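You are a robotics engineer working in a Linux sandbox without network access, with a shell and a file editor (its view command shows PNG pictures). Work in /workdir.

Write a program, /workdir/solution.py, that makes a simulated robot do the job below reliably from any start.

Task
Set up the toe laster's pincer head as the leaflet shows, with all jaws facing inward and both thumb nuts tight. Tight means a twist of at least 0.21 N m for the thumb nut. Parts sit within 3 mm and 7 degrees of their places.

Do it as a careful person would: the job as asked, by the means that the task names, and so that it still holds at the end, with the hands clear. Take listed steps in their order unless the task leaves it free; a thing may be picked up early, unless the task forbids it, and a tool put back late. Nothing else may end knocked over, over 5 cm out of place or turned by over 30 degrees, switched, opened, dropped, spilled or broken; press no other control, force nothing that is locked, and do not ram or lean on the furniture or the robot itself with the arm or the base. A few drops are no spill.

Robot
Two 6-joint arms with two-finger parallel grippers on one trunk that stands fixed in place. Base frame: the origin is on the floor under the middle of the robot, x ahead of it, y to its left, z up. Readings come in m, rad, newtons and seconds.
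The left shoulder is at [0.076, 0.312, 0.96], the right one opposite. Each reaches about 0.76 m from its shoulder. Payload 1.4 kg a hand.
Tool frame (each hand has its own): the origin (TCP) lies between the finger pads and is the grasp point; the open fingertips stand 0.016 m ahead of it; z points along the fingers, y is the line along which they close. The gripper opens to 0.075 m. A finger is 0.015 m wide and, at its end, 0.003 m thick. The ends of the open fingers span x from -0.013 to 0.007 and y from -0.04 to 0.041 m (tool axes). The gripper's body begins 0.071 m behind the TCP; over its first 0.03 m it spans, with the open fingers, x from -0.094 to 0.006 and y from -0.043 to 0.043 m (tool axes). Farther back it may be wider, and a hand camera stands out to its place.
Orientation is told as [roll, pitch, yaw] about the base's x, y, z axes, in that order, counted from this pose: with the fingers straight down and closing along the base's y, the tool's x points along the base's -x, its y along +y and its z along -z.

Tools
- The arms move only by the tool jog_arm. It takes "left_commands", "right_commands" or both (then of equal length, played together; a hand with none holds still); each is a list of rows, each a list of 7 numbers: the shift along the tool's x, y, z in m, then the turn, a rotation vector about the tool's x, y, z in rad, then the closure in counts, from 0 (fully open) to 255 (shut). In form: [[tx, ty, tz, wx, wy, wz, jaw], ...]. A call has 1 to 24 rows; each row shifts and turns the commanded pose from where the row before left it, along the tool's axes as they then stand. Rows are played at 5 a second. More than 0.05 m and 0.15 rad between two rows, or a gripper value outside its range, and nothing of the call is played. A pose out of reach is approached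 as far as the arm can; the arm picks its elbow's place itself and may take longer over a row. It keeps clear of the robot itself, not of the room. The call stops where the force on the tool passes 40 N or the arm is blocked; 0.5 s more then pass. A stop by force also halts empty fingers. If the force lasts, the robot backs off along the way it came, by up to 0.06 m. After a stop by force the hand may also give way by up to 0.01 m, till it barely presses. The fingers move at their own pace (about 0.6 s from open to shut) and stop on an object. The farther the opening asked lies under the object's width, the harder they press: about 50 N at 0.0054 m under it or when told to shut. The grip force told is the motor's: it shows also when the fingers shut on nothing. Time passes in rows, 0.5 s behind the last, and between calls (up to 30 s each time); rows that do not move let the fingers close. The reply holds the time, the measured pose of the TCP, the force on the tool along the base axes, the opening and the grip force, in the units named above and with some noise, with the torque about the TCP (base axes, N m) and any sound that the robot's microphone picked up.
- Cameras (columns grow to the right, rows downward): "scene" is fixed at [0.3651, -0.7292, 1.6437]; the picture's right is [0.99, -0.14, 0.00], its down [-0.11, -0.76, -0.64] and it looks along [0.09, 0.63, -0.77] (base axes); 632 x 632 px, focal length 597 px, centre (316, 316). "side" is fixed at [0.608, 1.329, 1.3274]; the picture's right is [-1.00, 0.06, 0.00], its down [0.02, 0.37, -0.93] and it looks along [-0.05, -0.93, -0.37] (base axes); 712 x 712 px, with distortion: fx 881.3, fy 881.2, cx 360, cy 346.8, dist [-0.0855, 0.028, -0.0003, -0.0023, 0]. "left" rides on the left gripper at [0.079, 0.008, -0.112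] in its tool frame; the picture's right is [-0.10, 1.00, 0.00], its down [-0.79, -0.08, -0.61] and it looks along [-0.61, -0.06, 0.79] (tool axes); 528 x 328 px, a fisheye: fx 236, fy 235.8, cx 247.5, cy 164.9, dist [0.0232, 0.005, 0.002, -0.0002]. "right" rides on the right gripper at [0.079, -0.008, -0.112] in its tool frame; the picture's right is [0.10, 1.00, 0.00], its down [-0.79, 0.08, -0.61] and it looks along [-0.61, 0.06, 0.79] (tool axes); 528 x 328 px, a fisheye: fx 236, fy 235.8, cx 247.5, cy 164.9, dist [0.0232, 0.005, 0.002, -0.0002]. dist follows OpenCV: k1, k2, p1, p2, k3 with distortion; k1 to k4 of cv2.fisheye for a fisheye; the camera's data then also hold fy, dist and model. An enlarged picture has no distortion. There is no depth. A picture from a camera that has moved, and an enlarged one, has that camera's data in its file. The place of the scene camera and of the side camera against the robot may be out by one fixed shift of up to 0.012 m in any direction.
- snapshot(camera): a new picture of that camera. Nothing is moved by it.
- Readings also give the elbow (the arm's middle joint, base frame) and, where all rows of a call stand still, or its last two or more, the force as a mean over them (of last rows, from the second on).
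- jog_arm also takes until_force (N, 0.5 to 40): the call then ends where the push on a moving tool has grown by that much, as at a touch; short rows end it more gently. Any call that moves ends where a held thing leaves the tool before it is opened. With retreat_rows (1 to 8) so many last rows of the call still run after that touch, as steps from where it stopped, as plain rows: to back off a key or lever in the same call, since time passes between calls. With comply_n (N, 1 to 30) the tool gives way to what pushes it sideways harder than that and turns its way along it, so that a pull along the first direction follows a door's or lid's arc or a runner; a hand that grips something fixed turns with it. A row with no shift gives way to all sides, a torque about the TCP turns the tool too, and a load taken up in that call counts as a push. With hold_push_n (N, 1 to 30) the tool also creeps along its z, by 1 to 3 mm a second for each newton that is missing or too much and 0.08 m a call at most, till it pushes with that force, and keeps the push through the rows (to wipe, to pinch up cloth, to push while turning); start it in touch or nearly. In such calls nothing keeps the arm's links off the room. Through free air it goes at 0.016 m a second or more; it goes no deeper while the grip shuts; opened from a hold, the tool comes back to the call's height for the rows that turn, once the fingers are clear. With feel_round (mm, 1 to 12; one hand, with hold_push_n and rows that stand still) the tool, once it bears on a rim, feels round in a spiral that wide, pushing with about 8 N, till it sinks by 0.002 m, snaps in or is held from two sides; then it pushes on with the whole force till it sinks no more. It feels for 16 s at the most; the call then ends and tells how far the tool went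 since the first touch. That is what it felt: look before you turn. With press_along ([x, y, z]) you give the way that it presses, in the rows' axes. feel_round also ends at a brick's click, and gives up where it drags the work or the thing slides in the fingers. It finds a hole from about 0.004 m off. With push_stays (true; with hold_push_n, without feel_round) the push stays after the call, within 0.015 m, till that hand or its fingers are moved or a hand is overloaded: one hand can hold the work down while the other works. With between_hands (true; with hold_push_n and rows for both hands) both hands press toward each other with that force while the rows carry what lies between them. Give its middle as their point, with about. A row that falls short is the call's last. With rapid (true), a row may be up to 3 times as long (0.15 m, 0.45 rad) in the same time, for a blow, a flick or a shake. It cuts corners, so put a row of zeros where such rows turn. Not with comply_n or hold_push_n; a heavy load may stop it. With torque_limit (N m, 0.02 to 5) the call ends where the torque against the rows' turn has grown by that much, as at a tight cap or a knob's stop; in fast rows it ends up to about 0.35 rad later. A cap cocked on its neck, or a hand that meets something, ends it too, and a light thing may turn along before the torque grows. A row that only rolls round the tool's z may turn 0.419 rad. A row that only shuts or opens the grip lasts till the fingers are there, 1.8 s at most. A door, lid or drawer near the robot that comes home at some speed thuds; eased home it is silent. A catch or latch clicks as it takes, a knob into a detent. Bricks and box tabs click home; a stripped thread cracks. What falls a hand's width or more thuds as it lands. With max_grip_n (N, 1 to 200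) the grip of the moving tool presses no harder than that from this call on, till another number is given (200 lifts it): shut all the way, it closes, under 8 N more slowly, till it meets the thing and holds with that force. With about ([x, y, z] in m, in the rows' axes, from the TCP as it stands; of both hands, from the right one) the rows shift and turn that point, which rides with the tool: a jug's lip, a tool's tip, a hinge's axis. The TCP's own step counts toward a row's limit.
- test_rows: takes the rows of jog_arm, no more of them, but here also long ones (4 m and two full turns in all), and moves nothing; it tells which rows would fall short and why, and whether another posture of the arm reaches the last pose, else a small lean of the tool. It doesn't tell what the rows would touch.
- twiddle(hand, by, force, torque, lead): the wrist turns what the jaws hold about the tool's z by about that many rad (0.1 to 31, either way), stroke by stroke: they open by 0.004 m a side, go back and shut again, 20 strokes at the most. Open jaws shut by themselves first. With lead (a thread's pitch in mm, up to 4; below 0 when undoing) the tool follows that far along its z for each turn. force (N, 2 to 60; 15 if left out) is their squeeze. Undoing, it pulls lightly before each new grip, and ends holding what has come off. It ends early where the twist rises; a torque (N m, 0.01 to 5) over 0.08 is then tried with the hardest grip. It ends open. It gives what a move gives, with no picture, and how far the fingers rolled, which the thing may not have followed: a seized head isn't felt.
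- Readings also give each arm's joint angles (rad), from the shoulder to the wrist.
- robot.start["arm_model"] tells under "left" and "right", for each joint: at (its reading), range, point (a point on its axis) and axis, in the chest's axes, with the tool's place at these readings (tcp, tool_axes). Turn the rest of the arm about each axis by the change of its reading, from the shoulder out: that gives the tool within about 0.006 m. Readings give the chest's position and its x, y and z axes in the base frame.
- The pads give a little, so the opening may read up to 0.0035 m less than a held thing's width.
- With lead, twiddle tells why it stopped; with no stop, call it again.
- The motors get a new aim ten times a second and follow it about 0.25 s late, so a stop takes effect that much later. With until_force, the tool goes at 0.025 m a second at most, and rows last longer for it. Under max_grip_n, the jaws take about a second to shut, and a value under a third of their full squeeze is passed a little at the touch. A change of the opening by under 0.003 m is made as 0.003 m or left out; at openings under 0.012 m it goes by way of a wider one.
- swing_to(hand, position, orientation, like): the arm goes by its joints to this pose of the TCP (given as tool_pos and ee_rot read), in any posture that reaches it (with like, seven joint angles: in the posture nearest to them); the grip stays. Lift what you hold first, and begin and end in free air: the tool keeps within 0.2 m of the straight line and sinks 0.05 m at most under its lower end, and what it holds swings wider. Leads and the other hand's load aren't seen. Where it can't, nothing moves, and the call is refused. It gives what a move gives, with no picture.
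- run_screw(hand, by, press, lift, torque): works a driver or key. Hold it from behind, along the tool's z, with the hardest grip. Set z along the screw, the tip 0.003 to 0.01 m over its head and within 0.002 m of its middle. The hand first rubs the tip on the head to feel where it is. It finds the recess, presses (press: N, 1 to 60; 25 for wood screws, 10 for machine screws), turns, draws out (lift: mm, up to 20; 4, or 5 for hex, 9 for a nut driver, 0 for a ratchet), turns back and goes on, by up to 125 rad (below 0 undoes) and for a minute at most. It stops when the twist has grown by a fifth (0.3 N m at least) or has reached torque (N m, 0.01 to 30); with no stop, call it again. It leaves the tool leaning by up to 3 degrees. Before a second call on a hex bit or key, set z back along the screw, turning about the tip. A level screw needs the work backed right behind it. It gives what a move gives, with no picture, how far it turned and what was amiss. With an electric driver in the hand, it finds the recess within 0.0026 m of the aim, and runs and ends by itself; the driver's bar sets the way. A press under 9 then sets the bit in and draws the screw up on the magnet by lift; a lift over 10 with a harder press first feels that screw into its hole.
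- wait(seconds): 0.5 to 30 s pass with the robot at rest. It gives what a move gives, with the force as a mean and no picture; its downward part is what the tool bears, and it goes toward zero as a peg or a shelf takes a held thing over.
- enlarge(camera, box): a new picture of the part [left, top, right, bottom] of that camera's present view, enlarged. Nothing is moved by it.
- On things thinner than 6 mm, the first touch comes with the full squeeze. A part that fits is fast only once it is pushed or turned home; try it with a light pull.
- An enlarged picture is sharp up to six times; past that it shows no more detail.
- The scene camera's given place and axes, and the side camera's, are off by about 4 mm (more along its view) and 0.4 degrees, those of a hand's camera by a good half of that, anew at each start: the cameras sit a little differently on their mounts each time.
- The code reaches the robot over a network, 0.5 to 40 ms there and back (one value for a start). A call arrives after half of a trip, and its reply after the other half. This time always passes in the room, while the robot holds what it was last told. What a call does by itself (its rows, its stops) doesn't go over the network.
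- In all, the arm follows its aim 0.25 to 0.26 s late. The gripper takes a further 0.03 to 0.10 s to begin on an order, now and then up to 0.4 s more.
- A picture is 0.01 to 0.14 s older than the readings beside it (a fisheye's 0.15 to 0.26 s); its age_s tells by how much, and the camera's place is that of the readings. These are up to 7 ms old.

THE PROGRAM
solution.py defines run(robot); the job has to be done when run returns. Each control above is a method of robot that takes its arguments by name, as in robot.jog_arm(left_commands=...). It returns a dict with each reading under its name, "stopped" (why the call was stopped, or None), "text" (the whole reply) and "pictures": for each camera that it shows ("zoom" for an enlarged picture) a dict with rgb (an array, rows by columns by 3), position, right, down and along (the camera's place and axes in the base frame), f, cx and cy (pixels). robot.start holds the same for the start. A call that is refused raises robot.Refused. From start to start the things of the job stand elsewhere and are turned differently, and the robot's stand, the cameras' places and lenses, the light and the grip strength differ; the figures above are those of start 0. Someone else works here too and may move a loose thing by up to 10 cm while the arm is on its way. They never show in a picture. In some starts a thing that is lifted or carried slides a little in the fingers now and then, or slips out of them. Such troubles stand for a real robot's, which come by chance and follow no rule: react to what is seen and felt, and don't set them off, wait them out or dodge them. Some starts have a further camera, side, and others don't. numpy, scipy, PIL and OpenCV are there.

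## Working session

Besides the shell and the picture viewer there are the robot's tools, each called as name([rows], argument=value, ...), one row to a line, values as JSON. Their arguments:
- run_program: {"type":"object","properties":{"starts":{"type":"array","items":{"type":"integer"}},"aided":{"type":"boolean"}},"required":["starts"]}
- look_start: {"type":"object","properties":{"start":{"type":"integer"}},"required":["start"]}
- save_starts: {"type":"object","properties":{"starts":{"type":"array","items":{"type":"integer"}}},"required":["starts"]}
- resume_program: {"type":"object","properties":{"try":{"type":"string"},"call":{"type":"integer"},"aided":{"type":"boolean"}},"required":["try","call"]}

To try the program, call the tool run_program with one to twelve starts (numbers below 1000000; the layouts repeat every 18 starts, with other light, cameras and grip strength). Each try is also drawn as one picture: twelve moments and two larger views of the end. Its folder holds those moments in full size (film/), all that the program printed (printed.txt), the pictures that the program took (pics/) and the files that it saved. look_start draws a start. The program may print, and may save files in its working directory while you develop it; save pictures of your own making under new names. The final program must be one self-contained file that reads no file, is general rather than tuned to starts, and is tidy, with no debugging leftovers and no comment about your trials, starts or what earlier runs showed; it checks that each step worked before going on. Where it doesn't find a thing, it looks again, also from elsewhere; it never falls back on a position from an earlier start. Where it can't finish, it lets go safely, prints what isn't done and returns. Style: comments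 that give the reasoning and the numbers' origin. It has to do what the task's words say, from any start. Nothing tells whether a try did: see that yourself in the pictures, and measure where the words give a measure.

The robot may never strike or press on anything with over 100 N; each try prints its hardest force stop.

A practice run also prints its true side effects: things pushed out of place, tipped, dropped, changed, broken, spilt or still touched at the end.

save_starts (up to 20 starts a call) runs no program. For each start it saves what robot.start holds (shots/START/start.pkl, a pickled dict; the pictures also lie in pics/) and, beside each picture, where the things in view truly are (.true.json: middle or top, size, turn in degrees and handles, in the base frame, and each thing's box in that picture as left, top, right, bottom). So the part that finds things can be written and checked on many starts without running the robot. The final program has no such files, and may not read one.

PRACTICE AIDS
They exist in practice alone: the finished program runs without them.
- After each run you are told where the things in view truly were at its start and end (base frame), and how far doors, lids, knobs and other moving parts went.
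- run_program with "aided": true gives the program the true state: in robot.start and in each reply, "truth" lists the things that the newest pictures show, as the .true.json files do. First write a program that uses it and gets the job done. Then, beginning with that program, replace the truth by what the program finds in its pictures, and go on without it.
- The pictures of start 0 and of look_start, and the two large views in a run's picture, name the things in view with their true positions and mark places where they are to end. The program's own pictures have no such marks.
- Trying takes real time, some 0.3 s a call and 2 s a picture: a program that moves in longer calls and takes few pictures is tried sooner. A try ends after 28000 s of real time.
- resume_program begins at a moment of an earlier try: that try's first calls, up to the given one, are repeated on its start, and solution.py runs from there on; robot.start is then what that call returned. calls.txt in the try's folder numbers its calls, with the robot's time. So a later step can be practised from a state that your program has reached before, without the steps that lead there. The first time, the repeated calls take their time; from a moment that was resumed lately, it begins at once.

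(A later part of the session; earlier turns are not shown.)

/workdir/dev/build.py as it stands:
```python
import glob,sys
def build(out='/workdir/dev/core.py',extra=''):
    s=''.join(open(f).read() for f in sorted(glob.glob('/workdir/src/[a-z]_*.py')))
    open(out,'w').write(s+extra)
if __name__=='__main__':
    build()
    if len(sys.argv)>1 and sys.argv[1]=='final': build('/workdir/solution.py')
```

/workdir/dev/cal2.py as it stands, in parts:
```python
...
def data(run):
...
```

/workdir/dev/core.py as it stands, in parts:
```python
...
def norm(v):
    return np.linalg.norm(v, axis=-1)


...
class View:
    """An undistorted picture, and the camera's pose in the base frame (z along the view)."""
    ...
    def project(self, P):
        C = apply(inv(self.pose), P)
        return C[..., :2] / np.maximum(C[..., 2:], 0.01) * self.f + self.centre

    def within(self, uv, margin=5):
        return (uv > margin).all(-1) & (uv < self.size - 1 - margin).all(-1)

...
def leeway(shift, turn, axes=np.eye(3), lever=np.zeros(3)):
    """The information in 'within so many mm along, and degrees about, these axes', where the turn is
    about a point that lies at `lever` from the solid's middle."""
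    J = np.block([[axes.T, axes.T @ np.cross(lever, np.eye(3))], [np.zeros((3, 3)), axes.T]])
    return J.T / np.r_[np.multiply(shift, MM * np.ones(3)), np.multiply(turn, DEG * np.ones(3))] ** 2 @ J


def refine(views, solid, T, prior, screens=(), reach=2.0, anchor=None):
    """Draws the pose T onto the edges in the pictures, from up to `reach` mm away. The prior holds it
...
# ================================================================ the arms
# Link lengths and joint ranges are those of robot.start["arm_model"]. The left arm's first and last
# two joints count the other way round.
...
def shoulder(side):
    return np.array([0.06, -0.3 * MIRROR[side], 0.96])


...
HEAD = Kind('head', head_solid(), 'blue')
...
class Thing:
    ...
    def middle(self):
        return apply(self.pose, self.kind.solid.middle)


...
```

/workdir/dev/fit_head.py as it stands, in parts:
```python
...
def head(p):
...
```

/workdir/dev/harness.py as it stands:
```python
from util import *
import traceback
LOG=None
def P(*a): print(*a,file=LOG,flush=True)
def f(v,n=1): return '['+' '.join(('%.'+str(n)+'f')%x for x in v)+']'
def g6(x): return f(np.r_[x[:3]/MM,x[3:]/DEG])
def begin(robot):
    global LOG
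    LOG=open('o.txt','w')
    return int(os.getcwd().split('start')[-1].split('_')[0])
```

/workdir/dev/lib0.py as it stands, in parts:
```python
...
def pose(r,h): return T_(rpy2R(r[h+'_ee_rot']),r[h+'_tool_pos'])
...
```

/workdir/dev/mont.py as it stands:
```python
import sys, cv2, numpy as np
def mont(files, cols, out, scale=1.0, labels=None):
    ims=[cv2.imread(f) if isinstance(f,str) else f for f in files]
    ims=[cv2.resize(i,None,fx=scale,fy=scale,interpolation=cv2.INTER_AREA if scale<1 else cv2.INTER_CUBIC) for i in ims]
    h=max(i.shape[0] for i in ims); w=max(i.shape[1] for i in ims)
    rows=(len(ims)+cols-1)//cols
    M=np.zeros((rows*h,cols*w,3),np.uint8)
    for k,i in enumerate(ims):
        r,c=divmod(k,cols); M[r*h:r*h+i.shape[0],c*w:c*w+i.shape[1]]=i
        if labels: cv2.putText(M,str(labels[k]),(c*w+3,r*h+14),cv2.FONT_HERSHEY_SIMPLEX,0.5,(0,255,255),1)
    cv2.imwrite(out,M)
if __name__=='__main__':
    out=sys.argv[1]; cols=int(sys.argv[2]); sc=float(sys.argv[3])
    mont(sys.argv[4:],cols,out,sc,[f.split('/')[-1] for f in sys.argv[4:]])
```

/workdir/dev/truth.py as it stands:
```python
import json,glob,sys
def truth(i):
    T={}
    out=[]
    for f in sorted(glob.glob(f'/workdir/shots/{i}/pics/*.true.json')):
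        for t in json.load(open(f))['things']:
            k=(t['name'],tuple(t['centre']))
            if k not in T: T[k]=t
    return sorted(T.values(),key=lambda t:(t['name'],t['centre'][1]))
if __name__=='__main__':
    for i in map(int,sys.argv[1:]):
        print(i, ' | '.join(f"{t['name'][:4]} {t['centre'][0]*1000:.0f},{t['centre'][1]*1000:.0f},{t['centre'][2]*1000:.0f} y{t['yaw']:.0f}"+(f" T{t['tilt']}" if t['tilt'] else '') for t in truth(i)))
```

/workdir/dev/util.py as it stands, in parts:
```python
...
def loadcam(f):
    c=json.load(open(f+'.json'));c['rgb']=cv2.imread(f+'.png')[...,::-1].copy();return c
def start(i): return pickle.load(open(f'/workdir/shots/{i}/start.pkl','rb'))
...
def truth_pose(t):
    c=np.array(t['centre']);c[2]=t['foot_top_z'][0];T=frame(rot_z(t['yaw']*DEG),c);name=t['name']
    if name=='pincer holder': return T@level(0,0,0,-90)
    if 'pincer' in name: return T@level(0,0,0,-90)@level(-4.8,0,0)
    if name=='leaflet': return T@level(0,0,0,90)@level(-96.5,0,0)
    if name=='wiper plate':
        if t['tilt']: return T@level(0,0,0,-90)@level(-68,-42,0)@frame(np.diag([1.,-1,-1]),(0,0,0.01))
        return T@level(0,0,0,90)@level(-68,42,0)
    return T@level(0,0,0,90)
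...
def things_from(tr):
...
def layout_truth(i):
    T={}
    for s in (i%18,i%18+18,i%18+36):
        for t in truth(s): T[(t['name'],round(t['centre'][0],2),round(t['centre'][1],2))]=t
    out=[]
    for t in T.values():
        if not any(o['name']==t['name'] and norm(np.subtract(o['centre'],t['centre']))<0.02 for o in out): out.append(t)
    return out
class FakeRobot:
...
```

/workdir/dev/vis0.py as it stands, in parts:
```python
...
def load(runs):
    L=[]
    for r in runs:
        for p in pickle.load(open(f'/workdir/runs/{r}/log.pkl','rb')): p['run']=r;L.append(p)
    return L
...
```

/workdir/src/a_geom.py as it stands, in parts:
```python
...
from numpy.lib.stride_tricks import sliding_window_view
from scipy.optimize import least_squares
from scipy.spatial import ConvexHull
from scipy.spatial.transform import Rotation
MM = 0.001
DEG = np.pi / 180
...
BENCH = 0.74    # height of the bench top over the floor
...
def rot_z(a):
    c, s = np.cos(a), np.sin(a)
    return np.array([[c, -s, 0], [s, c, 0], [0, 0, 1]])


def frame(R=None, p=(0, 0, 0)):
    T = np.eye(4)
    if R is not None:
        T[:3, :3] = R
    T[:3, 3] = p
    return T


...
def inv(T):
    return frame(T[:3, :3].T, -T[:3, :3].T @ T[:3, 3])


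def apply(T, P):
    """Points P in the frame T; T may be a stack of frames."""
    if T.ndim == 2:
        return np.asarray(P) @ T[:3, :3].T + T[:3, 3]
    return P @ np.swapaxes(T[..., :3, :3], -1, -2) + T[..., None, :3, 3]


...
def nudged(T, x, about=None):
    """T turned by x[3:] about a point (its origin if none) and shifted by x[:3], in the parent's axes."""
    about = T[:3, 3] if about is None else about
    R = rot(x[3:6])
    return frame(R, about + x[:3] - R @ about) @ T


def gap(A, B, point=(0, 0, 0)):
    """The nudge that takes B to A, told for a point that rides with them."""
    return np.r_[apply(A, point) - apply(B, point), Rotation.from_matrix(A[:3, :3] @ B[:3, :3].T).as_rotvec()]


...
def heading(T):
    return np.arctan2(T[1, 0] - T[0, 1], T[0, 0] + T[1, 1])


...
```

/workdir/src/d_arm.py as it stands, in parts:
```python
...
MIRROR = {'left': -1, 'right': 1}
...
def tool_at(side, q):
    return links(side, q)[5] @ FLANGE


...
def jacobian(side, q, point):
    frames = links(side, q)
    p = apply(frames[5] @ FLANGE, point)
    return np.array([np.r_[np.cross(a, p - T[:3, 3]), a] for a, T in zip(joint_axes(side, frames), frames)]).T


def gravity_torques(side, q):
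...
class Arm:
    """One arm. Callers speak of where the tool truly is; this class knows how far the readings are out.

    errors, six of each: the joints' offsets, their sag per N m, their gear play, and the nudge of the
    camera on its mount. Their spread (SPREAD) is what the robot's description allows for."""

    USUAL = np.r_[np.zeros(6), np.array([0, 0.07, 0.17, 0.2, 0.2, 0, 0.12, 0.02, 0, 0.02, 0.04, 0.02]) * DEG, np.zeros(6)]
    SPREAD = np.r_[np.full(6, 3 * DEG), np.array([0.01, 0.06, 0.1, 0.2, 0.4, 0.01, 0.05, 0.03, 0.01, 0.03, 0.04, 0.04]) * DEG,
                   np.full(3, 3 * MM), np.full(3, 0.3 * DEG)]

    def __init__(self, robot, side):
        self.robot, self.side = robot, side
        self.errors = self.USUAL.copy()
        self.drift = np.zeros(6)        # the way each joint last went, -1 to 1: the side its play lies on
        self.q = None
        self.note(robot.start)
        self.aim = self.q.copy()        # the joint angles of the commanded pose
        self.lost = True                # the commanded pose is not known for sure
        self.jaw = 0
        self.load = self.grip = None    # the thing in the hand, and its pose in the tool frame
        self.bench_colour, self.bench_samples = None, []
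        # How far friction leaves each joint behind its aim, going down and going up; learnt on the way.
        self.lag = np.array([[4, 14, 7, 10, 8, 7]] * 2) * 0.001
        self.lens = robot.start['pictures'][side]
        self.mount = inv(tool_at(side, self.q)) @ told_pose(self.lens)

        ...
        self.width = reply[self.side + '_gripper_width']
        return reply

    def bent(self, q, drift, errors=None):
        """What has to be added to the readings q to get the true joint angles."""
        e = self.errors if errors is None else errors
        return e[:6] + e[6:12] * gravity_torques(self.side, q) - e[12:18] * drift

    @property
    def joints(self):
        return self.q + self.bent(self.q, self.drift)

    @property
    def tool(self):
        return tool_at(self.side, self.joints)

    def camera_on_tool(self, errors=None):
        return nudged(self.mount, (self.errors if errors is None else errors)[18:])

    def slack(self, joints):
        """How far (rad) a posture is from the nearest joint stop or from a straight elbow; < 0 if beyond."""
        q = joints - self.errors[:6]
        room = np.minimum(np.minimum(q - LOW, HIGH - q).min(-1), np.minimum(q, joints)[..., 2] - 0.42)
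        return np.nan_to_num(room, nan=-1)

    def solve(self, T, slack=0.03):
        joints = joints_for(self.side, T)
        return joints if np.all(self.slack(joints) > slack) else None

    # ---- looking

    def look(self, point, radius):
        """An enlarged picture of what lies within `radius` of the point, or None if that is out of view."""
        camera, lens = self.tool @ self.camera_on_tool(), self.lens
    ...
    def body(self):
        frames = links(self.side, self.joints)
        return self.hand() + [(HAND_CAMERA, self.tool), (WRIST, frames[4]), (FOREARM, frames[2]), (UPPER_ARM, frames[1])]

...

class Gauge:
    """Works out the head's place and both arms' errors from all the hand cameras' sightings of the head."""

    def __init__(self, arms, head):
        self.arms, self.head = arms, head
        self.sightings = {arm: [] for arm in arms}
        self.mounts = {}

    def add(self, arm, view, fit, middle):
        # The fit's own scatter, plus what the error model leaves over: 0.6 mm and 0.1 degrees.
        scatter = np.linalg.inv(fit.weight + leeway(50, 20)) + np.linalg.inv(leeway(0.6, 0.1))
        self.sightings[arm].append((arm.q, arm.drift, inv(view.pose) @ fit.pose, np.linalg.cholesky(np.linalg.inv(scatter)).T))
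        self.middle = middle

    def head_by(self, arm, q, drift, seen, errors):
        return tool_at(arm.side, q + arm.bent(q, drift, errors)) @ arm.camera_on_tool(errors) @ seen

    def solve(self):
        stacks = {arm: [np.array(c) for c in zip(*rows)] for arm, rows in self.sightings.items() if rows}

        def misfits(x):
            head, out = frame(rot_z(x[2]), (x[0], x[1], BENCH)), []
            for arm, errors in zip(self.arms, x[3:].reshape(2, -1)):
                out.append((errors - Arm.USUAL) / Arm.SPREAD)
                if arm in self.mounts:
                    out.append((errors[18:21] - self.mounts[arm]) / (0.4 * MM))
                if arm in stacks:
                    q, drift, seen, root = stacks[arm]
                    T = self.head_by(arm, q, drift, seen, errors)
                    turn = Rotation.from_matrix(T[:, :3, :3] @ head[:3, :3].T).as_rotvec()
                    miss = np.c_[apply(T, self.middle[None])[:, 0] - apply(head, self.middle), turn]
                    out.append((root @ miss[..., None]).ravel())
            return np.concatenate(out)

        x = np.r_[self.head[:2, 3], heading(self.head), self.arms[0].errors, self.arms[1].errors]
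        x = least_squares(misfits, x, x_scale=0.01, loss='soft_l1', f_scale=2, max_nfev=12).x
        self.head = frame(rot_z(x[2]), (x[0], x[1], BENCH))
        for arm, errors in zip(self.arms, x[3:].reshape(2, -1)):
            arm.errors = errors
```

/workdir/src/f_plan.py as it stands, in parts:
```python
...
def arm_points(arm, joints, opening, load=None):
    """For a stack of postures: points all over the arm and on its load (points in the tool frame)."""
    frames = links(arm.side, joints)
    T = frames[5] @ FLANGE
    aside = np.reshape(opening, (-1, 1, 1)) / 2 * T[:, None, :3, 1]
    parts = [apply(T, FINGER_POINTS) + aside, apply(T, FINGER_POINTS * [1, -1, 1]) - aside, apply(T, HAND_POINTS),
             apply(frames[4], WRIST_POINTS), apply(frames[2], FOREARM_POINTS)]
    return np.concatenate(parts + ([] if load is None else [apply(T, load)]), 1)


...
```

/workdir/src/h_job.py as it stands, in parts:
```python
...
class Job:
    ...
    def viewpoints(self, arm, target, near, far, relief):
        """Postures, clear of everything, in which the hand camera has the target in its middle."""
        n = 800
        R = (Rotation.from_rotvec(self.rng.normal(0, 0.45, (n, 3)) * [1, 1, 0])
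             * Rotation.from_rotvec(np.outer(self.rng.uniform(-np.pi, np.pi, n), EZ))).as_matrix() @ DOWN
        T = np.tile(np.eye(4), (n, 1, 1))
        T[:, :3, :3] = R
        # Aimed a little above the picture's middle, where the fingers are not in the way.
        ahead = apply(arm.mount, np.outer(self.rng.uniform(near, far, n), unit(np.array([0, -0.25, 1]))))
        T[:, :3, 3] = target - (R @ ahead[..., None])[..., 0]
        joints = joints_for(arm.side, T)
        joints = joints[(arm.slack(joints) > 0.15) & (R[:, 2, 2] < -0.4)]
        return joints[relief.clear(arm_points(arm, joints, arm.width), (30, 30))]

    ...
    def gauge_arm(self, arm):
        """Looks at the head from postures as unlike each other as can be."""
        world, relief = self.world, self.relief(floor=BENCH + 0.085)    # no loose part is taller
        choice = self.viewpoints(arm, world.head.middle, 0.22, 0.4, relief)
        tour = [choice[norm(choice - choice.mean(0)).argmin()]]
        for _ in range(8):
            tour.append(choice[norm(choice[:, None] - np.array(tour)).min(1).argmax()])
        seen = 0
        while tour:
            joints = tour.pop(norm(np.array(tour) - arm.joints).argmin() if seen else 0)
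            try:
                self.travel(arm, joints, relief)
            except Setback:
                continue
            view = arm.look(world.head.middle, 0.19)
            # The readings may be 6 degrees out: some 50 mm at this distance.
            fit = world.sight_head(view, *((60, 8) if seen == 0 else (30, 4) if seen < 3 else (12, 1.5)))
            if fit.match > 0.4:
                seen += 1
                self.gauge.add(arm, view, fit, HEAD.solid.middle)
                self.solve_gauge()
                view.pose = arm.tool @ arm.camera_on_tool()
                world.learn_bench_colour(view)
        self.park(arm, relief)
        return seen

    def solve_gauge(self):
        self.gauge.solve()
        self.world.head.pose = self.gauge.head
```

```bash
cd /workdir; python3 - <<'E'
s=open('src/d_arm.py').read()
i=s.index("class Gauge:")
s=s[:i]+'''class Gauge:
    """Works out the head's place and both arms' errors from all the hand cameras' sightings of the head."""

    def __init__(self, arms, head, middle):
        self.arms, self.head, self.middle = arms, head, middle
        self.guess = np.r_[head[:2, 3], heading(head)]
        self.sightings = []

    def add(self, arm, view, fit):
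        # The fit's own scatter, plus what the error model leaves over: 0.6 mm and 0.1 degrees.
        scatter = np.linalg.inv(fit.weight + leeway(50, 20)) + np.linalg.inv(leeway(0.6, 0.1))
        self.sightings.append((arm, arm.q, arm.drift, inv(view.pose) @ fit.pose, np.linalg.inv(scatter)))
        for _ in range(4):
            self.improve()

    def improve(self):
        """One Gauss-Newton step on the head's x, y and heading and on the arms' errors."""
        x = np.concatenate([self.head[:2, 3], [heading(self.head)]] + [arm.errors for arm in self.arms])
        # The fixed camera that first showed the head may be 12 mm and 0.4 degrees out.
        weights = np.r_[12 * MM, 12 * MM, DEG, Arm.SPREAD, Arm.SPREAD] ** -2
        H, b = np.diag(weights), weights * (np.r_[self.guess, Arm.USUAL, Arm.USUAL] - x)
        for arm, q, drift, seen, weight in self.sightings:
            joints = q + arm.bent(q, drift)
            tool, on_tool = tool_at(arm.side, joints), arm.camera_on_tool()
            point, R = apply(on_tool @ seen, self.middle), tool[:3, :3]
            by_joint, J = jacobian(arm.side, joints, point), np.zeros((6, len(x)))
            by_mount = np.block([[R, R @ np.cross(point - on_tool[:3, 3], np.eye(3))], [np.zeros((3, 3)), R]])
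            first = 3 + len(arm.errors) * self.arms.index(arm)
            J[:, first:first + len(arm.errors)] = np.c_[by_joint, by_joint * gravity_torques(arm.side, q), -by_joint * drift, by_mount]
            J[[0, 1, 5], [0, 1, 2]] = -1
            miss = gap(self.head, tool @ on_tool @ seen, self.middle)
            weight = weight / np.sqrt(1 + miss @ weight @ miss / 20)    # a wild sighting counts for less
            H += J.T @ weight @ J
            b += J.T @ weight @ miss
        x += np.linalg.solve(H, b)
        self.head = frame(rot_z(x[2]), (x[0], x[1], BENCH))
        for arm, errors in zip(self.arms, x[3:].reshape(2, -1)):
            arm.errors = errors
'''
s=s.replace('''    def camera_on_tool(self, errors=None):
        return nudged(self.mount, (self.errors if errors is None else errors)[18:])''','''    def camera_on_tool(self):
        return nudged(self.mount, self.errors[18:])''')
s=s.replace('''    def bent(self, q, drift, errors=None):
        """What has to be added to the readings q to get the true joint angles."""
        e = self.errors if errors is None else errors
''','''    def bent(self, q, drift):
        """What has to be added to the readings q to get the true joint angles."""
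        e = self.errors
''')
open('src/d_arm.py','w').write(s)
s=open('src/a_geom.py').read()
s=s.replace("from scipy.optimize import least_squares\n","")
open('src/a_geom.py','w').write(s)
s=open('src/h_job.py').read()
s=s.replace('''                self.gauge.add(arm, view, fit, HEAD.solid.middle)
                self.solve_gauge()
''','''                self.gauge.add(arm, view, fit)
                world.head.pose = self.gauge.head
''')
s=s[:s.index("\n    def solve_gauge")]
open('src/h_job.py','w').write(s)
E
cd dev; python3 build.py; cat > gtest.py <<'E'
from harness import *
for S in (5,17):
    d,h=pickle.load(open(f'../runs/012_start{S}/g.pkl','rb'));r=FakeRobot(S);arms=[Arm(r,s) for s in MIRROR]
    g=Gauge(arms,frame(rot_z(heading(h)),(*h[:2,3],BENCH)),HEAD.solid.middle);t=time.time()
    for a in arms:
        for q,dr,seen,root in d[a.side][0]:
            g.sightings.append((a,q,dr,seen,root.T@root))
            for _ in range(4): g.improve()
        print(S,a.side,g.head[:2,3],heading(g.head)/DEG,time.time()-t)
    for _ in range(20): g.improve()
    print(g.head[:2,3],heading(g.head)/DEG)
    for a in arms: print(f(a.errors[:6]/DEG),f(a.errors[6:12]/DEG,2),f(a.errors[12:18]/DEG,2),g6(a.errors[18:]))
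    M=np.array([gap(g.head,tool_at(a.side,q+a.bent(q,dr))@a.camera_on_tool()@seen,g.middle) for a,q,dr,seen,w in g.sightings])
    print('rms',g6(np.sqrt((M**2).mean(0))),'max',g6(abs(M).max(0)))
E
python3 gtest.py
```

```text
5 left [ 0.389 -0.049] 0.28605796136611406 0.14384841918945312
5 right [ 0.399 -0.04 ] 1.895004252880192 0.4730842113494873
[ 0.399 -0.04 ] 1.8950164108162109
[-1.8 0.2 -1.3 0.3 1.2 3.0] [0.00 0.03 0.16 0.06 0.20 0.00] [0.14 0.04 0.00 0.03 -0.00 0.03] [1.9 -0.1 -0.3 -0.3 -0.0 -0.0]
[2.2 -0.5 -0.4 -5.1 1.6 2.2] [0.00 0.03 0.04 0.23 0.28 -0.00] [0.14 0.01 0.00 -0.00 0.11 0.02] [0.3 -3.2 -0.7 0.1 -0.0 0.1]
rms [0.5 0.5 0.5 0.1 0.1 0.1] max [0.9 1.4 1.1 0.3 0.3 0.2]
17 left [ 0.485 -0.197] -0.18713191072299726 0.17034268379211426
17 right [ 0.479 -0.206] -0.7523743935491728 0.5211496353149414
[ 0.479 -0.206] -0.7523731869442427
[0.5 0.7 -0.7 0.2 -0.6 -5.7] [0.00 0.02 0.04 0.40 -0.37 0.00] [0.15 0.01 -0.00 0.03 0.06 0.06] [-3.9 -0.9 3.0 -0.1 0.1 0.1]
[0.9 0.3 -1.5 2.2 4.0 -1.9] [0.00 0.00 0.19 0.15 -0.59 -0.00] [0.12 0.03 0.00 0.02 0.04 0.07] [2.0 -0.3 1.4 -0.0 -0.1 -0.0]
rms [0.4 0.5 0.8 0.2 0.1 0.2] max [0.7 1.1 1.6 0.4 0.4 0.4]
```

```bash
cd /workdir/dev; python3 - <<'E'
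from util import *
for a,b in ((5,23),(17,35),(6,24),(10,28)):
    A,B=truth(a),truth(b)
    print(a,b,[(t['name'][:4],(np.subtract(u['centre'],t['centre'])*1000).round().tolist(),u['yaw']-t['yaw']) for t in A for u in B if u['name']==t['name'] and t['name'] in('leaflet','wiper plate','pincer holder') and norm(np.subtract(u['centre'],t['centre']))<.06])
r=start(5);print(r['arm_model']['right'] if 0 else '', r['chest position'] if 'chest position' in r else [k for k in r])
for s in (5,17,23,0):
    m=start(s)['arm_model']
    for side in ('left','right'):
        j=m[side];j=j['joints'] if isinstance(j,dict) and 'joints' in j else j
        print(s,side,str(j)[:150])
E
```

```text
5 23 [('leaf', [0.0, 0.0, 0.0], 0.0), ('pinc', [0.0, 0.0, 0.0], 0.0), ('pinc', [0.0, 0.0, 0.0], 0.0), ('wipe', [0.0, 0.0, 0.0], 0.0), ('wipe', [0.0, 0.0, 0.0], 0.0)]
17 35 [('pinc', [0.0, 0.0, 0.0], 0.0), ('pinc', [0.0, 0.0, 0.0], 0.0), ('wipe', [0.0, 0.0, 0.0], 0.0), ('wipe', [0.0, 0.0, 0.0], 0.0)]
6 24 [('pinc', [0.0, 0.0, 0.0], 0.0), ('pinc', [0.0, 0.0, 0.0], 0.0), ('wipe', [0.0, 0.0, 0.0], 0.0), ('wipe', [0.0, 0.0, 0.0], 0.0)]
10 28 [('pinc', [0.0, 0.0, 0.0], 0.0), ('pinc', [0.0, 0.0, 0.0], 0.0), ('wipe', [0.0, 0.0, 0.0], 0.0), ('wipe', [0.0, 0.0, 0.0], 0.0)]
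 [-0.0, 0.0001, 0.96]
5 left {'at': [0.48066, 0.17139, 0.0, 1.5427, 1.41686, 1.56102, 0.47735], 'range': [[-2.58309, 3.01942], [-1.53589, 2.05949], [0.0, 0.0], [0.03491, 3.05433],
5 right {'at': [0.78522, 0.33441, 0.0, 1.33832, 1.49295, 1.58458, 0.77877], 'range': [[-2.58309, 3.01942], [-1.53589, 2.05949], [0.0, 0.0], [0.03491, 3.05433]
17 left {'at': [-0.35919, 0.1124, 0.0, 1.62473, 1.41616, 1.58877, -0.3536], 'range': [[-2.58309, 3.01942], [-1.53589, 2.05949], [0.0, 0.0], [0.03491, 3.05433]
17 right {'at': [-0.81088, 0.08098, 0.0, 1.64654, 1.40883, 1.57324, -0.80756], 'range': [[-2.58309, 3.01942], [-1.53589, 2.05949], [0.0, 0.0], [0.03491, 3.0543
23 left {'at': [0.47403, 0.15935, 0.0, 1.55718, 1.41424, 1.56242, 0.47089], 'range': [[-2.58309, 3.01942], [-1.53589, 2.05949], [0.0, 0.0], [0.03491, 3.05433]
23 right {'at': [0.7093, 0.17087, 0.0, 1.54758, 1.44723, 1.58214, 0.70215], 'range': [[-2.58309, 3.01942], [-1.53589, 2.05949], [0.0, 0.0], [0.03491, 3.05433],
0 left {'at': [-0.65048, 0.08325, 0.0, 1.64916, 1.40045, 1.59069, -0.64333], 'range': [[-2.58309, 3.01942], [-1.53589, 2.05949], [0.0, 0.0], [0.03491, 3.0543
0 right {'at': [-0.50318, 0.09477, 0.0, 1.64078, 1.40167, 1.59122, -0.49777], 'range': [[-2.58309, 3.01942], [-1.53589, 2.05949], [0.0, 0.0], [0.03491, 3.0543
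```

```bash
cd /workdir/dev; cat > gtest2.py <<'E'
from harness import *
for S,h0 in ((5,(0.388,-0.05)),(17,(0.485,-0.2))):
    d,h=pickle.load(open(f'../runs/012_start{S}/g.pkl','rb'));files=sorted(glob.glob(f'../runs/012_start{S}/pics/*zoom.png'))[1:]
    rows=d['left'][0]+d['right'][0];things=things_from(layout_truth(S));H=frame(None,(*h0,BENCH));A=[];B=[]
    for fn,(q,dr,seen,root) in zip(files,rows):
        v=View(loadcam(fn[:-4]),H@inv(seen))
        for t in things:
            if t.kind in (PLATE,PAD,GUIDE) or t.kind in HOLDER_SOCKETS:
                if not v.within(v.project(apply(t.pose,t.kind.solid.corners))).all() or (t.middle-v.pose[:3,3])@v.pose[:3,2]<0.05: continue
                T=refine([v],t.kind.solid,t.pose,ON_BENCH,[(HEAD.solid,H)],12).pose;fit=refine([v],t.kind.solid,T,ON_BENCH,[(HEAD.solid,H)],3)
                if fit.match>0.65: print(S,t.kind.name,t.middle[:2],'%.2f'%fit.match,g6(gap(fit.pose,t.pose,t.kind.solid.middle)))
    # each arm alone, head free
    r=FakeRobot(S)
    for side in MIRROR:
        arms=[Arm(r,s) for s in MIRROR];a=arms[side=='right'];g=Gauge(arms,H,HEAD.solid.middle)
        g.sightings=[(a,q,dr,seen,root.T@root) for q,dr,seen,root in d[side][0]]
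        for _ in range(10): g.improve()
        M=np.array([gap(g.head,tool_at(a.side,q+a.bent(q,dr))@a.camera_on_tool()@seen,g.middle) for a,q,dr,seen,w in g.sightings])
        v=g.head[:2,3]-shoulder(side)[:2];v0=np.array(h0)-shoulder(side)[:2]
        print(side,'dist',norm(v)*1000,'vs',norm(v0)*1000,'bearing-yaw',np.degrees(np.arctan2(v[1],v[0])-heading(g.head)),'vs',np.degrees(np.arctan2(v0[1],v0[0])),'rms',g6(np.sqrt((M**2).mean(0))))
E
python3 gtest2.py
```

```text
5 pincer holder [ 0.276 -0.318] 0.68 [3.2 0.0 0.0 -0.0 -0.3 0.3]
5 wiper plate [ 0.506 -0.315] 0.96 [1.8 -0.7 0.0 0.0 -0.1 1.2]
5 wiper plate [ 0.506 -0.315] 0.85 [3.6 0.2 -0.2 0.0 -0.0 1.4]
5 wiper plate [ 0.506 -0.315] 0.87 [2.8 0.1 -0.1 -0.1 -0.1 0.9]
5 wiper plate [ 0.506 -0.315] 0.87 [2.9 0.4 -0.3 -0.0 -0.2 0.9]
5 last guide [ 0.232 -0.483] 0.69 [1.4 3.4 -0.1 0.0 0.0 4.4]
5 wiper plate [ 0.506 -0.315] 0.83 [2.4 -0.2 0.1 0.0 -0.1 1.0]
5 insole pad [0.428 0.17 ] 0.77 [4.1 0.8 -0.0 0.0 0.0 -0.2]
5 insole pad [0.428 0.17 ] 0.82 [-8.6 2.7 -0.1 -0.0 0.0 3.3]
5 insole pad [0.428 0.17 ] 0.81 [3.6 3.5 -0.0 0.0 0.0 0.8]
5 pincer holder [0.232 0.255] 0.65 [1.3 2.7 -0.1 -0.0 0.1 0.7]
5 wiper plate [0.365 0.365] 0.82 [3.7 1.5 0.0 0.0 -0.0 -0.5]
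5 insole pad [0.428 0.17 ] 0.96 [3.9 1.4 0.0 -0.0 -0.0 -0.7]
5 wiper plate [0.365 0.365] 0.82 [2.2 1.1 0.0 0.0 0.0 0.3]
5 wiper plate [ 0.506 -0.315] 0.88 [2.8 0.1 -0.1 -0.1 -0.1 0.9]
5 insole pad [0.428 0.17 ] 0.80 [2.8 -0.4 0.1 -0.0 -0.1 1.6]
left dist 479.4976855896268 vs 479.67072039056126 bearing-yaw -46.964742811357716 vs -46.8585029996111 rms [0.5 0.2 0.4 0.1 0.1 0.1]
right dist 426.64084177024046 vs 412.4124149440703 bearing-yaw 35.49697398446621 vs 37.31447285161838 rms [0.4 0.6 0.6 0.2 0.2 0.1]
17 last guide [ 0.604 -0.421] 0.75 [-0.8 1.8 0.2 0.0 -0.1 -0.3]
17 pincer holder [ 0.373 -0.492] 0.71 [1.2 0.4 -0.2 0.0 -0.0 -0.0]
17 last guide [ 0.604 -0.421] 0.74 [-0.7 0.8 0.2 0.0 -0.1 0.9]
17 last guide [ 0.604 -0.421] 0.72 [-0.8 1.7 0.1 -0.1 0.0 -0.0]
17 pincer holder [ 0.373 -0.492] 0.67 [0.2 0.9 0.1 -0.1 -0.0 -0.1]
17 wiper plate [ 0.52  -0.527] 0.68 [-0.6 1.0 -0.0 -0.1 -0.0 1.2]
17 last guide [ 0.604 -0.421] 0.72 [0.3 -0.3 -0.0 -0.0 -0.0 -1.9]
17 pincer holder [ 0.373 -0.492] 0.72 [1.6 -1.2 -0.2 -0.0 -0.0 0.4]
17 wiper plate [ 0.52  -0.527] 0.76 [0.2 -1.1 -0.1 0.0 -0.0 0.6]
17 last guide [ 0.604 -0.421] 0.76 [0.4 0.7 -0.0 -0.0 -0.0 1.1]
17 pincer holder [ 0.373 -0.492] 0.76 [0.5 1.3 0.4 -0.1 0.0 -0.2]
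17 wiper plate [ 0.52  -0.527] 0.76 [0.2 -0.5 -0.2 0.1 -0.0 0.4]
17 insole pad [ 0.328 -0.131] 0.95 [-0.4 0.3 0.5 -0.0 -0.0 -0.0]
17 last guide [ 0.604 -0.421] 0.79 [1.0 0.1 -0.0 0.0 -0.0 1.4]
17 last guide [ 0.604 -0.421] 0.80 [-0.0 0.3 -0.1 -0.1 -0.0 0.4]
17 last guide [ 0.604 -0.421] 0.72 [-0.5 1.0 0.1 -0.1 -0.0 1.2]
17 last guide [ 0.604 -0.421] 0.76 [-0.1 0.0 -0.1 -0.1 -0.1 0.3]
17 insole pad [ 0.328 -0.131] 0.80 [-0.1 0.2 0.0 0.0 0.0 -0.3]
17 pincer holder [0.363 0.121] 0.78 [0.4 1.7 0.2 0.1 0.1 -0.4]
17 insole pad [ 0.328 -0.131] 0.65 [0.3 0.5 -0.1 0.0 0.1 0.7]
17 last guide [ 0.604 -0.421] 0.72 [-0.1 1.1 0.3 0.0 -0.1 4.8]
17 wiper plate [0.625 0.155] 0.77 [0.6 -0.8 0.1 0.1 -0.1 0.1]
17 last guide [ 0.604 -0.421] 0.78 [0.0 0.7 0.0 -0.0 -0.0 0.8]
17 last guide [ 0.604 -0.421] 0.82 [-12.1 12.7 -0.1 0.0 0.0 -5.3]
17 insole pad [ 0.328 -0.131] 0.94 [0.0 0.1 0.2 -0.0 0.0 0.2]
left dist 654.5406783344202 vs 656.2202374203343 bearing-yaw -49.279098925667874 vs -49.635463426902646 rms [0.3 0.4 0.9 0.1 0.2 0.1]
right dist 428.5426549411941 vs 436.6062299143245 bearing-yaw 12.947460234837777 vs 13.240519915187203 rms [0.4 0.4 0.4 0.1 0.1 0.1]
```

```bash
cd /workdir/dev; python3 - <<'E'
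from util import *
d=pickle.load(open('cal_007_start5.pkl','rb'));print(type(d),len(d));e=d[0] if isinstance(d,list) else d
print({k:(type(v).__name__,getattr(v,'shape',None)) for k,v in e.items()} if isinstance(e,dict) else [type(x) for x in e])
E
sed -n 1,40p cal3.py
```

```text
<class 'tuple'> 2
[<class 'numpy.ndarray'>, <class 'list'>]
from cal2 import *
from rect import rect
L=load(['007_start5'])
for h in('right','left'):
    E=[];G=[];prev=None
    for i,p in enumerate(L):
        if p['tag'][:2]!=('head',h): continue
        qc=lib0.ik(h,p['cmd']);qr=lib0.q6(p['read'],h)
        if qc is None: continue
        if h=='right' and 11<i<26: print(i,((qr-qc)*1000).round(0),((qc-prev)*1000).round(0))
        if prev is not None and len(p['tag'])==2: E.append(qr-qc);G.append(np.c_[grav(h,qr),np.sign(qc-prev)])
        prev=qc
    E=np.array(E);G=np.array(G)
    for j in range(6):
        A=np.c_[G[:,j],np.ones(len(E))];x=np.linalg.lstsq(A,E[:,j]*1000,rcond=None)[0];print(h,j,'mrad per Nm, dir, const',x.round(2),'res',(A@x-E[:,j]*1000).std().round(1))
# finger inner face from own camera
ims=[]
for i in(73,75):
    p=L[i];v=View(p);T=lib0.pose(p['read'],'right');w=p['read']['right_gripper_width']
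    ims.append(rect(v,T@frame(np.array([EX,-EZ,EY]).T,(0,w/2,0)),-70,20,-25,90,6,10))
p=L[82];v=View(p);T=lib0.pose(p['read'],'right')
ims.append(rect(v,T@frame(np.array([-EX,-EZ,-EY]).T@np.diag([-1,1,-1]),(0,0.0,0)),-170,130,-30,300,2.1,20))
mont(ims,3,'../view/a.png')
s=pickle.load(open('/workdir/shots/6/start.pkl','rb'))
```

```bash
cd /workdir/dev; cat cal2.py | head -40; python3 - <<'E'
from util import *
d=pickle.load(open('cal_007_start5.pkl','rb'));print(d[0].shape,len(d[1]));e=d[1][0]
print({k:(type(v).__name__,getattr(v,'shape',None)) for k,v in e.items()} if isinstance(e,dict) else [(type(x).__name__,getattr(x,'shape',None)) for x in e])
E
```

```text
from vis0 import *
import lib0
from scipy.optimize import least_squares
def chain(h,q):
    s=-1 if h=='left' else 1
    F=[];T=frame(lib0.Rz(s*q[0]),(0.06,-s*0.3,0.96));F.append((T,s*EZ))
    T=T@frame(lib0.Ry(q[1]),(0.02,0,0));F.append((T,EY))
    T=T@frame(lib0.Ry(q[2]-np.pi/2),(0,0,0.264));F.append((T,EY))
    T=T@frame(lib0.Ry(q[3]-np.pi/2),(0.245,0,0.06));F.append((T,EY))
    T=T@frame(lib0.Rx(-s*(q[4]-np.pi/2)),(0,0,-0.074));F.append((T,-s*EX))
    T=T@frame(lib0.Rz(-s*q[5]));F.append((T,-s*EZ))
    return F,T@frame(lib0.R0,(-0.044,0,-0.1663))
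def grav(h,q):
    F,T=chain(h,q)
    ms=[(1,apply(F[1][0],[0,0,0.15]),1.0),(2,apply(F[2][0],[0.12,0,0.05]),0.8),(3,apply(F[3][0],[0.04,0,-0.06]),0.45),(4,apply(F[4][0],[0,0,-0.03]),0.35),(5,apply(F[5][0],[0,0,-0.075]),0.6)]
    return np.array([sum(np.cross(p-F[j][0][:3,3],-9.81*m*EZ)@(F[j][0][:3,:3]@F[j][1]) for k,p,m in ms if k>=j) for j in range(6)])
import json
def data(run):
    Hw,out=pickle.load(open(f'cal_{run}.pkl','rb'))
    s=pickle.load(open(f"/workdir/shots/{run.split('start')[1]}/start.pkl",'rb'))
    D={'left':[],'right':[]};mount={}
    for h in D: mount[h]=inv(lib0.pose(s,h))@View(s['pictures'][h]).pose
    h='right';last=0
    for i,sc,M,C in out:
        if i-last>4: h='left'
        last=i
        q=lib0.ik(h,C@inv(mount[h]))
        if sc>0.55 and q is not None: D[h].append((i,q,M,C))
    return Hw,D,mount
if __name__=='__main__':
  for run in ('007_start5','007_start8','007_start3'):
    Hw,D,mount=data(run)
    for h in D:
        G=np.array([grav(h,d[1]) for d in D[h]])
        def res(x,use):
            H=nudged(Hw,[x[0],x[1],0,0,0,x[2]]);r=[]
            for d,g in zip(D[h],G):
                q=d[1]+x[3:9]+use[0]*x[15:21]*g+use[1]*x[21:27]*np.tanh(g/0.03)
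                C=lib0.fk(h,q)@frame(rot(x[12:15],1),x[9:12])@mount[h]
                Ct=H@inv(d[2]);e=gap(C,Ct)
(4, 4) 160
[('int', None), ('float64', ()), ('ndarray', (4, 4)), ('ndarray', (4, 4))]
```

```bash
cd /workdir/dev; cat > gtest3.py <<'E'
import cal2
from harness import *
from scipy.optimize import least_squares
sets=[]
for run,h0 in (('007_start5',(.385,-.0505)),('007_start8',(.435,-.1)),('007_start3',(.385,-.1))):
    Hw,D,mount=cal2.data(run)
    for side in D:
        q=np.array([d[1] for d in D[side]]);seen=np.array([d[2] for d in D[side]]);dr=np.sign(np.diff(q,axis=0,prepend=q[:1]))
        sets.append((run[4:],side,q,dr,seen,mount[side],frame(None,(*h0,BENCH))))
for S,h0 in ((17,(0.485,-0.2005)),):
    d,h=pickle.load(open(f'../runs/012_start{S}/g.pkl','rb'))
    for side in d:
        q,dr,seen,_=map(np.array,zip(*d[side][0]));sets.append((f's{S}',side,q,dr,seen,d[side][1],frame(None,(*h0,BENCH))))
mid=HEAD.solid.middle
def fit(st,extra):
    _,side,q,dr,seen,mount,H=st;G=gravity_torques(side,q);L0=core.LINKS.copy()
    n={'none':0,'gain':6,'gain0':1,'shift':3,'tilt':2,'links':7,'harm':12,'base':5}[extra]
    def res(x):
        e,y=x[:24],x[24:];j=q+e[:6]+e[6:12]*G-e[12:18]*dr;B=np.eye(4)
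        if extra=='gain': j=j+y*(q-q.mean(0))
        if extra=='gain0': j[:,0]+=y[0]*(q-q.mean(0))[:,0]
        if extra=='harm': j=j+y[:6]*np.sin(q)+y[6:]*np.cos(q)
        if extra=='shift': B=frame(None,y*.3)
        if extra=='tilt': B=nudged(B,np.r_[0,0,0,y,0],shoulder(side))
        if extra=='base': B=nudged(B,np.r_[y[:3]*.3,y[3:],0],shoulder(side))
        core.LINKS=L0.copy()
        if extra=='links': core.LINKS[[1,2,3,3,4,1,4],[0,2,0,2,2,1,0]]+=y*.2
        T=B@tool_at(side,j)@nudged(mount,e[18:])@seen;core.LINKS=L0
        m=np.c_[(apply(T,mid[None])[:,0]-apply(H,mid))/(.6*MM),Rotation.from_matrix(T[:,:3,:3]).as_rotvec()/(.12*DEG)]
        return np.r_[m.ravel(),(e-Arm.USUAL)/Arm.SPREAD,y/0.03]
    r=least_squares(res,np.r_[Arm.USUAL,np.zeros(n)],x_scale=.01,loss='soft_l1',f_scale=2);return r.cost,r.x[24:],r.x[:24]
for st in sets:
    R={e:fit(st,e) for e in ('none','gain0','gain','harm','shift','tilt','base','links')}
    print(st[0],st[1],len(st[2]),' '.join(f'{e}:{r[0]:.0f}' for e,r in R.items()),'| gain%',f(R['gain'][1]*100),'base',f(np.r_[R['base'][1][:3]*300,R['base'][1][3:]/DEG]),'links',f(R['links'][1]*200))
E
python3 gtest3.py
```

```text
start5 left 75 none:282 gain0:282 gain:279 harm:258 shift:272 tilt:168 base:163 links:267 | gain% [0.1 -0.7 -0.2 0.0 -0.0 0.0] base [-0.1 0.3 -3.2 -0.1 -0.7] links [1.8 -0.1 -1.2 0.4 -2.3 -1.1 -1.3]
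start5 right 76 none:1648 gain0:1510 gain:1266 harm:1200 shift:212 tilt:1566 base:179 links:922 | gain% [1.8 -7.5 -3.9 -3.0 0.2 0.3] base [-21.6 1.7 -2.8 -0.0 -0.4] links [-16.6 2.1 -1.3 -2.6 -17.9 7.6 0.8]
start8 left 70 none:420 gain0:407 gain:404 harm:376 shift:342 tilt:175 base:110 links:387 | gain% [-0.5 0.7 0.1 -0.4 -0.2 -0.0] base [4.4 -2.7 -0.3 0.0 -1.1] links [-5.4 1.5 3.9 1.7 0.0 -0.8 4.4]
start8 right 63 none:1361 gain0:1360 gain:1339 harm:1315 shift:1303 tilt:1337 base:1252 links:1300 | gain% [0.1 -0.2 -0.7 -0.6 0.3 0.2] base [-4.4 1.2 -1.8 0.2 -0.8] links [-5.5 -0.3 0.5 0.0 -5.4 0.6 1.2]Traceback (most recent call last):
  File "/workdir/dev/gtest3.py", line 33, in <module>
    R={e:fit(st,e) for e in ('none','gain0','gain','harm','shift','tilt','base','links')}
         ~~~^^^^^^
  File "/workdir/dev/gtest3.py", line 16, in fit
    _,side,q,dr,seen,mount,H=st;G=gravity_torques(side,q);L0=core.LINKS.copy()
                                  ~~~~~~~~~~~~~~~^^^^^^^^
  File "/workdir/dev/core.py", line 640, in gravity_torques
    frames = links(side, q)
  File "/workdir/dev/core.py", line 592, in links
    angle = (np.asarray(q) - ZERO) * senses(side)
             ~~~~~~~~~~~~~~^~~~~~
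ValueError: operands could not be broadcast together with shapes (0,) (6,) 
```

```bash
cd /workdir; python3 - <<'E'
s=open('src/d_arm.py').read()
def rep(a,b):
    global s
    assert a in s,a
    s=s.replace(a,b)
i=s.index("    errors, six of each");j=s.index("    def __init__(self, robot, side):")
s=s[:i]+'''    errors, six of each: the joints' offsets, their sag per N m, their gear play, the nudge of the camera
    on its mount, and that of the whole arm on the trunk. USUAL and SPREAD say what to expect of them."""

    USUAL = np.r_[np.zeros(6), 0, 0.05, 0.15, 0.2, 0.2, 0, 0.13, 0.02, 0, 0.02, 0.04, 0.03, np.zeros(10), -0.6, 0] * DEG
    SPREAD = np.r_[np.full(6, 3 * DEG), np.array([1, 5, 10, 20, 40, 1, 4, 3, 1, 3, 4, 4]) / 100 * DEG,
                   np.full(3, 2.5 * MM), np.full(3, 0.3 * DEG), np.full(3, 15 * MM), np.array([0.5, 0.6, 0.01]) * DEG]

'''+s[j:]
rep('''    @property
    def tool(self):
        return tool_at(self.side, self.joints)
''','''    @property
    def base(self):
        return nudged(np.eye(4), self.errors[24:], shoulder(self.side))

    def links(self, joints):
        base = self.base
        return [base @ T for T in links(self.side, joints)]

    def tool_at(self, joints):
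        return self.base @ tool_at(self.side, joints)

    def joints_for(self, T):
        return joints_for(self.side, inv(self.base) @ T)

    @property
    def tool(self):
        return self.tool_at(self.joints)
''')
rep("nudged(self.mount, self.errors[18:])","nudged(self.mount, self.errors[18:24])")
rep("        joints = joints_for(self.side, T)\n        return joints if","        joints = self.joints_for(T)\n        return joints if")
rep("frames = links(self.side, self.joints)","frames = self.links(self.joints)")
i=s.index("class Gauge:")
s=s[:i]+'''class Gauge:
    """Works out the head's place and both arms' errors from what the hand cameras have seen: the head,
    which stays where it is, and loose things, of which it is known that they rest on the level bench."""

    def __init__(self, arms, head, middle):
        self.arms, self.head, self.middle = arms, head, middle
        self.guess = np.r_[head[:2, 3], heading(head)]
        self.sightings = []

    def add(self, arm, view, fit, loose=None):
        """loose: the middle of that thing and its pose set down flat, if it is not the head."""
        # The fit's own scatter, plus what the error model and the shapes leave over.
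        rest = leeway(0.6, 0.1) if loose is None else leeway([30, 30, 1.5], [0.5, 0.5, 30])
        weight = np.linalg.inv(np.linalg.inv(fit.weight + leeway(50, 20)) + np.linalg.inv(rest))
        self.sightings.append((arm, arm.q, arm.drift, inv(view.pose) @ fit.pose, weight, loose))
        for _ in range(4 if len(self.sightings) < 20 else 1):
            self.improve()

    def improve(self):
        """One Gauss-Newton step on the head's x, y and heading and on the arms' errors."""
        def turning(lever):
            return np.block([[np.eye(3), np.cross(lever, np.eye(3))], [np.zeros((3, 3)), np.eye(3)]])

        x = np.concatenate([self.head[:2, 3], [heading(self.head)]] + [arm.errors for arm in self.arms])
        # The fixed camera that first showed the head may be 12 mm and 0.4 degrees out.
        weights = np.r_[8 * MM, 8 * MM, 0.5 * DEG, Arm.SPREAD, Arm.SPREAD] ** -2
        H, b = np.diag(weights), weights * (np.r_[self.guess, Arm.USUAL, Arm.USUAL] - x)
        for arm, q, drift, seen, weight, loose in self.sightings:
            middle, place = loose or (self.middle, self.head)
            joints = q + arm.bent(q, drift)
            tool, camera = arm.tool_at(joints), arm.camera_on_tool()
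            point = apply(camera @ seen, middle)
            by_joint, J = jacobian(arm.side, joints, point), np.zeros((6, len(x)))
            first = 3 + len(arm.errors) * self.arms.index(arm)
            J[:, first:first + len(arm.errors)] = np.c_[
                by_joint, by_joint * gravity_torques(arm.side, q), -by_joint * drift,
                np.kron(np.eye(2), tool[:3, :3]) @ turning(point - camera[:3, 3]), turning(apply(tool, point) - shoulder(arm.side))]
            if loose is None:
                J[[0, 1, 5], [0, 1, 2]] = -1
            miss = gap(place, tool @ camera @ seen, middle)
            weight = weight / np.sqrt(1 + miss @ weight @ miss / 20)    # a wild sighting counts for less
            H += J.T @ weight @ J
            b += J.T @ weight @ miss
        x += np.linalg.solve(H, b)
        self.head = frame(rot_z(x[2]), (x[0], x[1], BENCH))
        for arm, errors in zip(self.arms, x[3:].reshape(2, -1)):
            arm.errors = errors
'''
open('src/d_arm.py','w').write(s)
for fn in ('src/f_plan.py','src/h_job.py'):
    s=open(fn).read()
    s=s.replace("links(arm.side, ","arm.links(").replace("joints_for(arm.side, ","arm.joints_for(").replace("tool_at(arm.side, ","arm.tool_at(")
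    open(fn,'w').write(s)
E
cd dev; python3 build.py; cat > gtest.py <<'E'
import cal2
from harness import *
def resid(g,rows): return np.array([gap(g.head,a.tool_at(q+a.bent(q,dr))@a.camera_on_tool()@seen,g.middle) for a,q,dr,seen,w,_ in rows])
for S in (5,17):
    d,h=pickle.load(open(f'../runs/012_start{S}/g.pkl','rb'));r=FakeRobot(S);arms=[Arm(r,s) for s in MIRROR]
    g=Gauge(arms,frame(rot_z(heading(h)),(*h[:2,3],BENCH)),HEAD.solid.middle)
    for a in arms:
        for q,dr,seen,root in d[a.side][0]:
            g.sightings.append((a,q,dr,seen,root.T@root,None))
            for _ in range(4): g.improve()
    print(g.head[:2,3],heading(g.head)/DEG)
    for a in arms: print(f(a.errors[:6]/DEG),f(a.errors[6:12]/DEG,2),f(a.errors[12:18]/DEG,2),g6(a.errors[18:24]),g6(a.errors[24:]))
    M=resid(g,g.sightings);print('rms',g6(np.sqrt((M**2).mean(0))),'max',g6(abs(M).max(0)))
    if S==5:
        Hw,D,mount=cal2.data('007_start5')
        for a in arms:
            q=np.array([x[1] for x in D[a.side]]);dr=np.sign(np.diff(q,axis=0,prepend=q[:1]))
            M=resid(g,[(a,q[i],dr[i],D[a.side][i][2],0,0) for i in range(len(q))]);print('held out',a.side,'med',g6(np.median(abs(M),0)),'p90',g6(np.percentile(abs(M),90,axis=0)))
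E
python3 gtest.py
```

```text
[ 0.39  -0.044] 0.2414854470723004
[-0.1 0.3 -0.8 0.4 1.1 3.2] [0.00 0.04 0.11 0.09 0.53 -0.00] [0.14 0.03 0.00 0.02 0.03 0.04] [1.9 0.0 -1.2 -0.2 0.0 -0.0] [2.4 6.2 -1.4 -0.1 -0.5 0.0]
[0.6 -0.1 -0.3 -5.5 1.6 2.4] [0.00 0.04 0.09 0.28 0.92 -0.00] [0.13 0.02 0.00 -0.01 0.09 0.02] [0.4 -3.3 -0.2 0.1 -0.1 0.1] [-16.0 6.3 2.1 0.0 -0.5 0.0]
rms [0.4 0.3 0.4 0.1 0.1 0.1] max [0.7 0.8 0.9 0.2 0.2 0.1]
held out left med [0.8 0.3 0.3 0.1 0.1 0.1] p90 [3.2 1.7 0.8 0.1 0.4 0.3]
held out right med [0.8 0.7 0.9 0.2 0.2 0.1] p90 [2.1 1.4 1.6 0.3 0.3 0.2]
[ 0.485 -0.199] -0.2767637447512352
[0.1 -0.1 0.0 0.2 -1.1 -5.2] [0.00 0.05 0.07 0.30 0.14 0.00] [0.16 0.02 0.00 0.03 0.05 0.05] [-3.2 -0.3 1.6 -0.0 0.0 0.1] [4.8 1.2 -1.5 0.5 -0.9 -0.0]
[1.0 0.5 -1.2 2.1 4.0 -2.2] [0.00 0.04 0.22 0.25 0.44 -0.00] [0.13 0.04 0.00 0.03 0.05 0.06] [1.5 -0.6 0.4 -0.0 -0.0 -0.0] [7.5 7.3 -1.9 0.3 -0.9 0.0]
rms [0.3 0.2 0.3 0.0 0.1 0.1] max [0.6 0.4 0.6 0.1 0.1 0.2]
```

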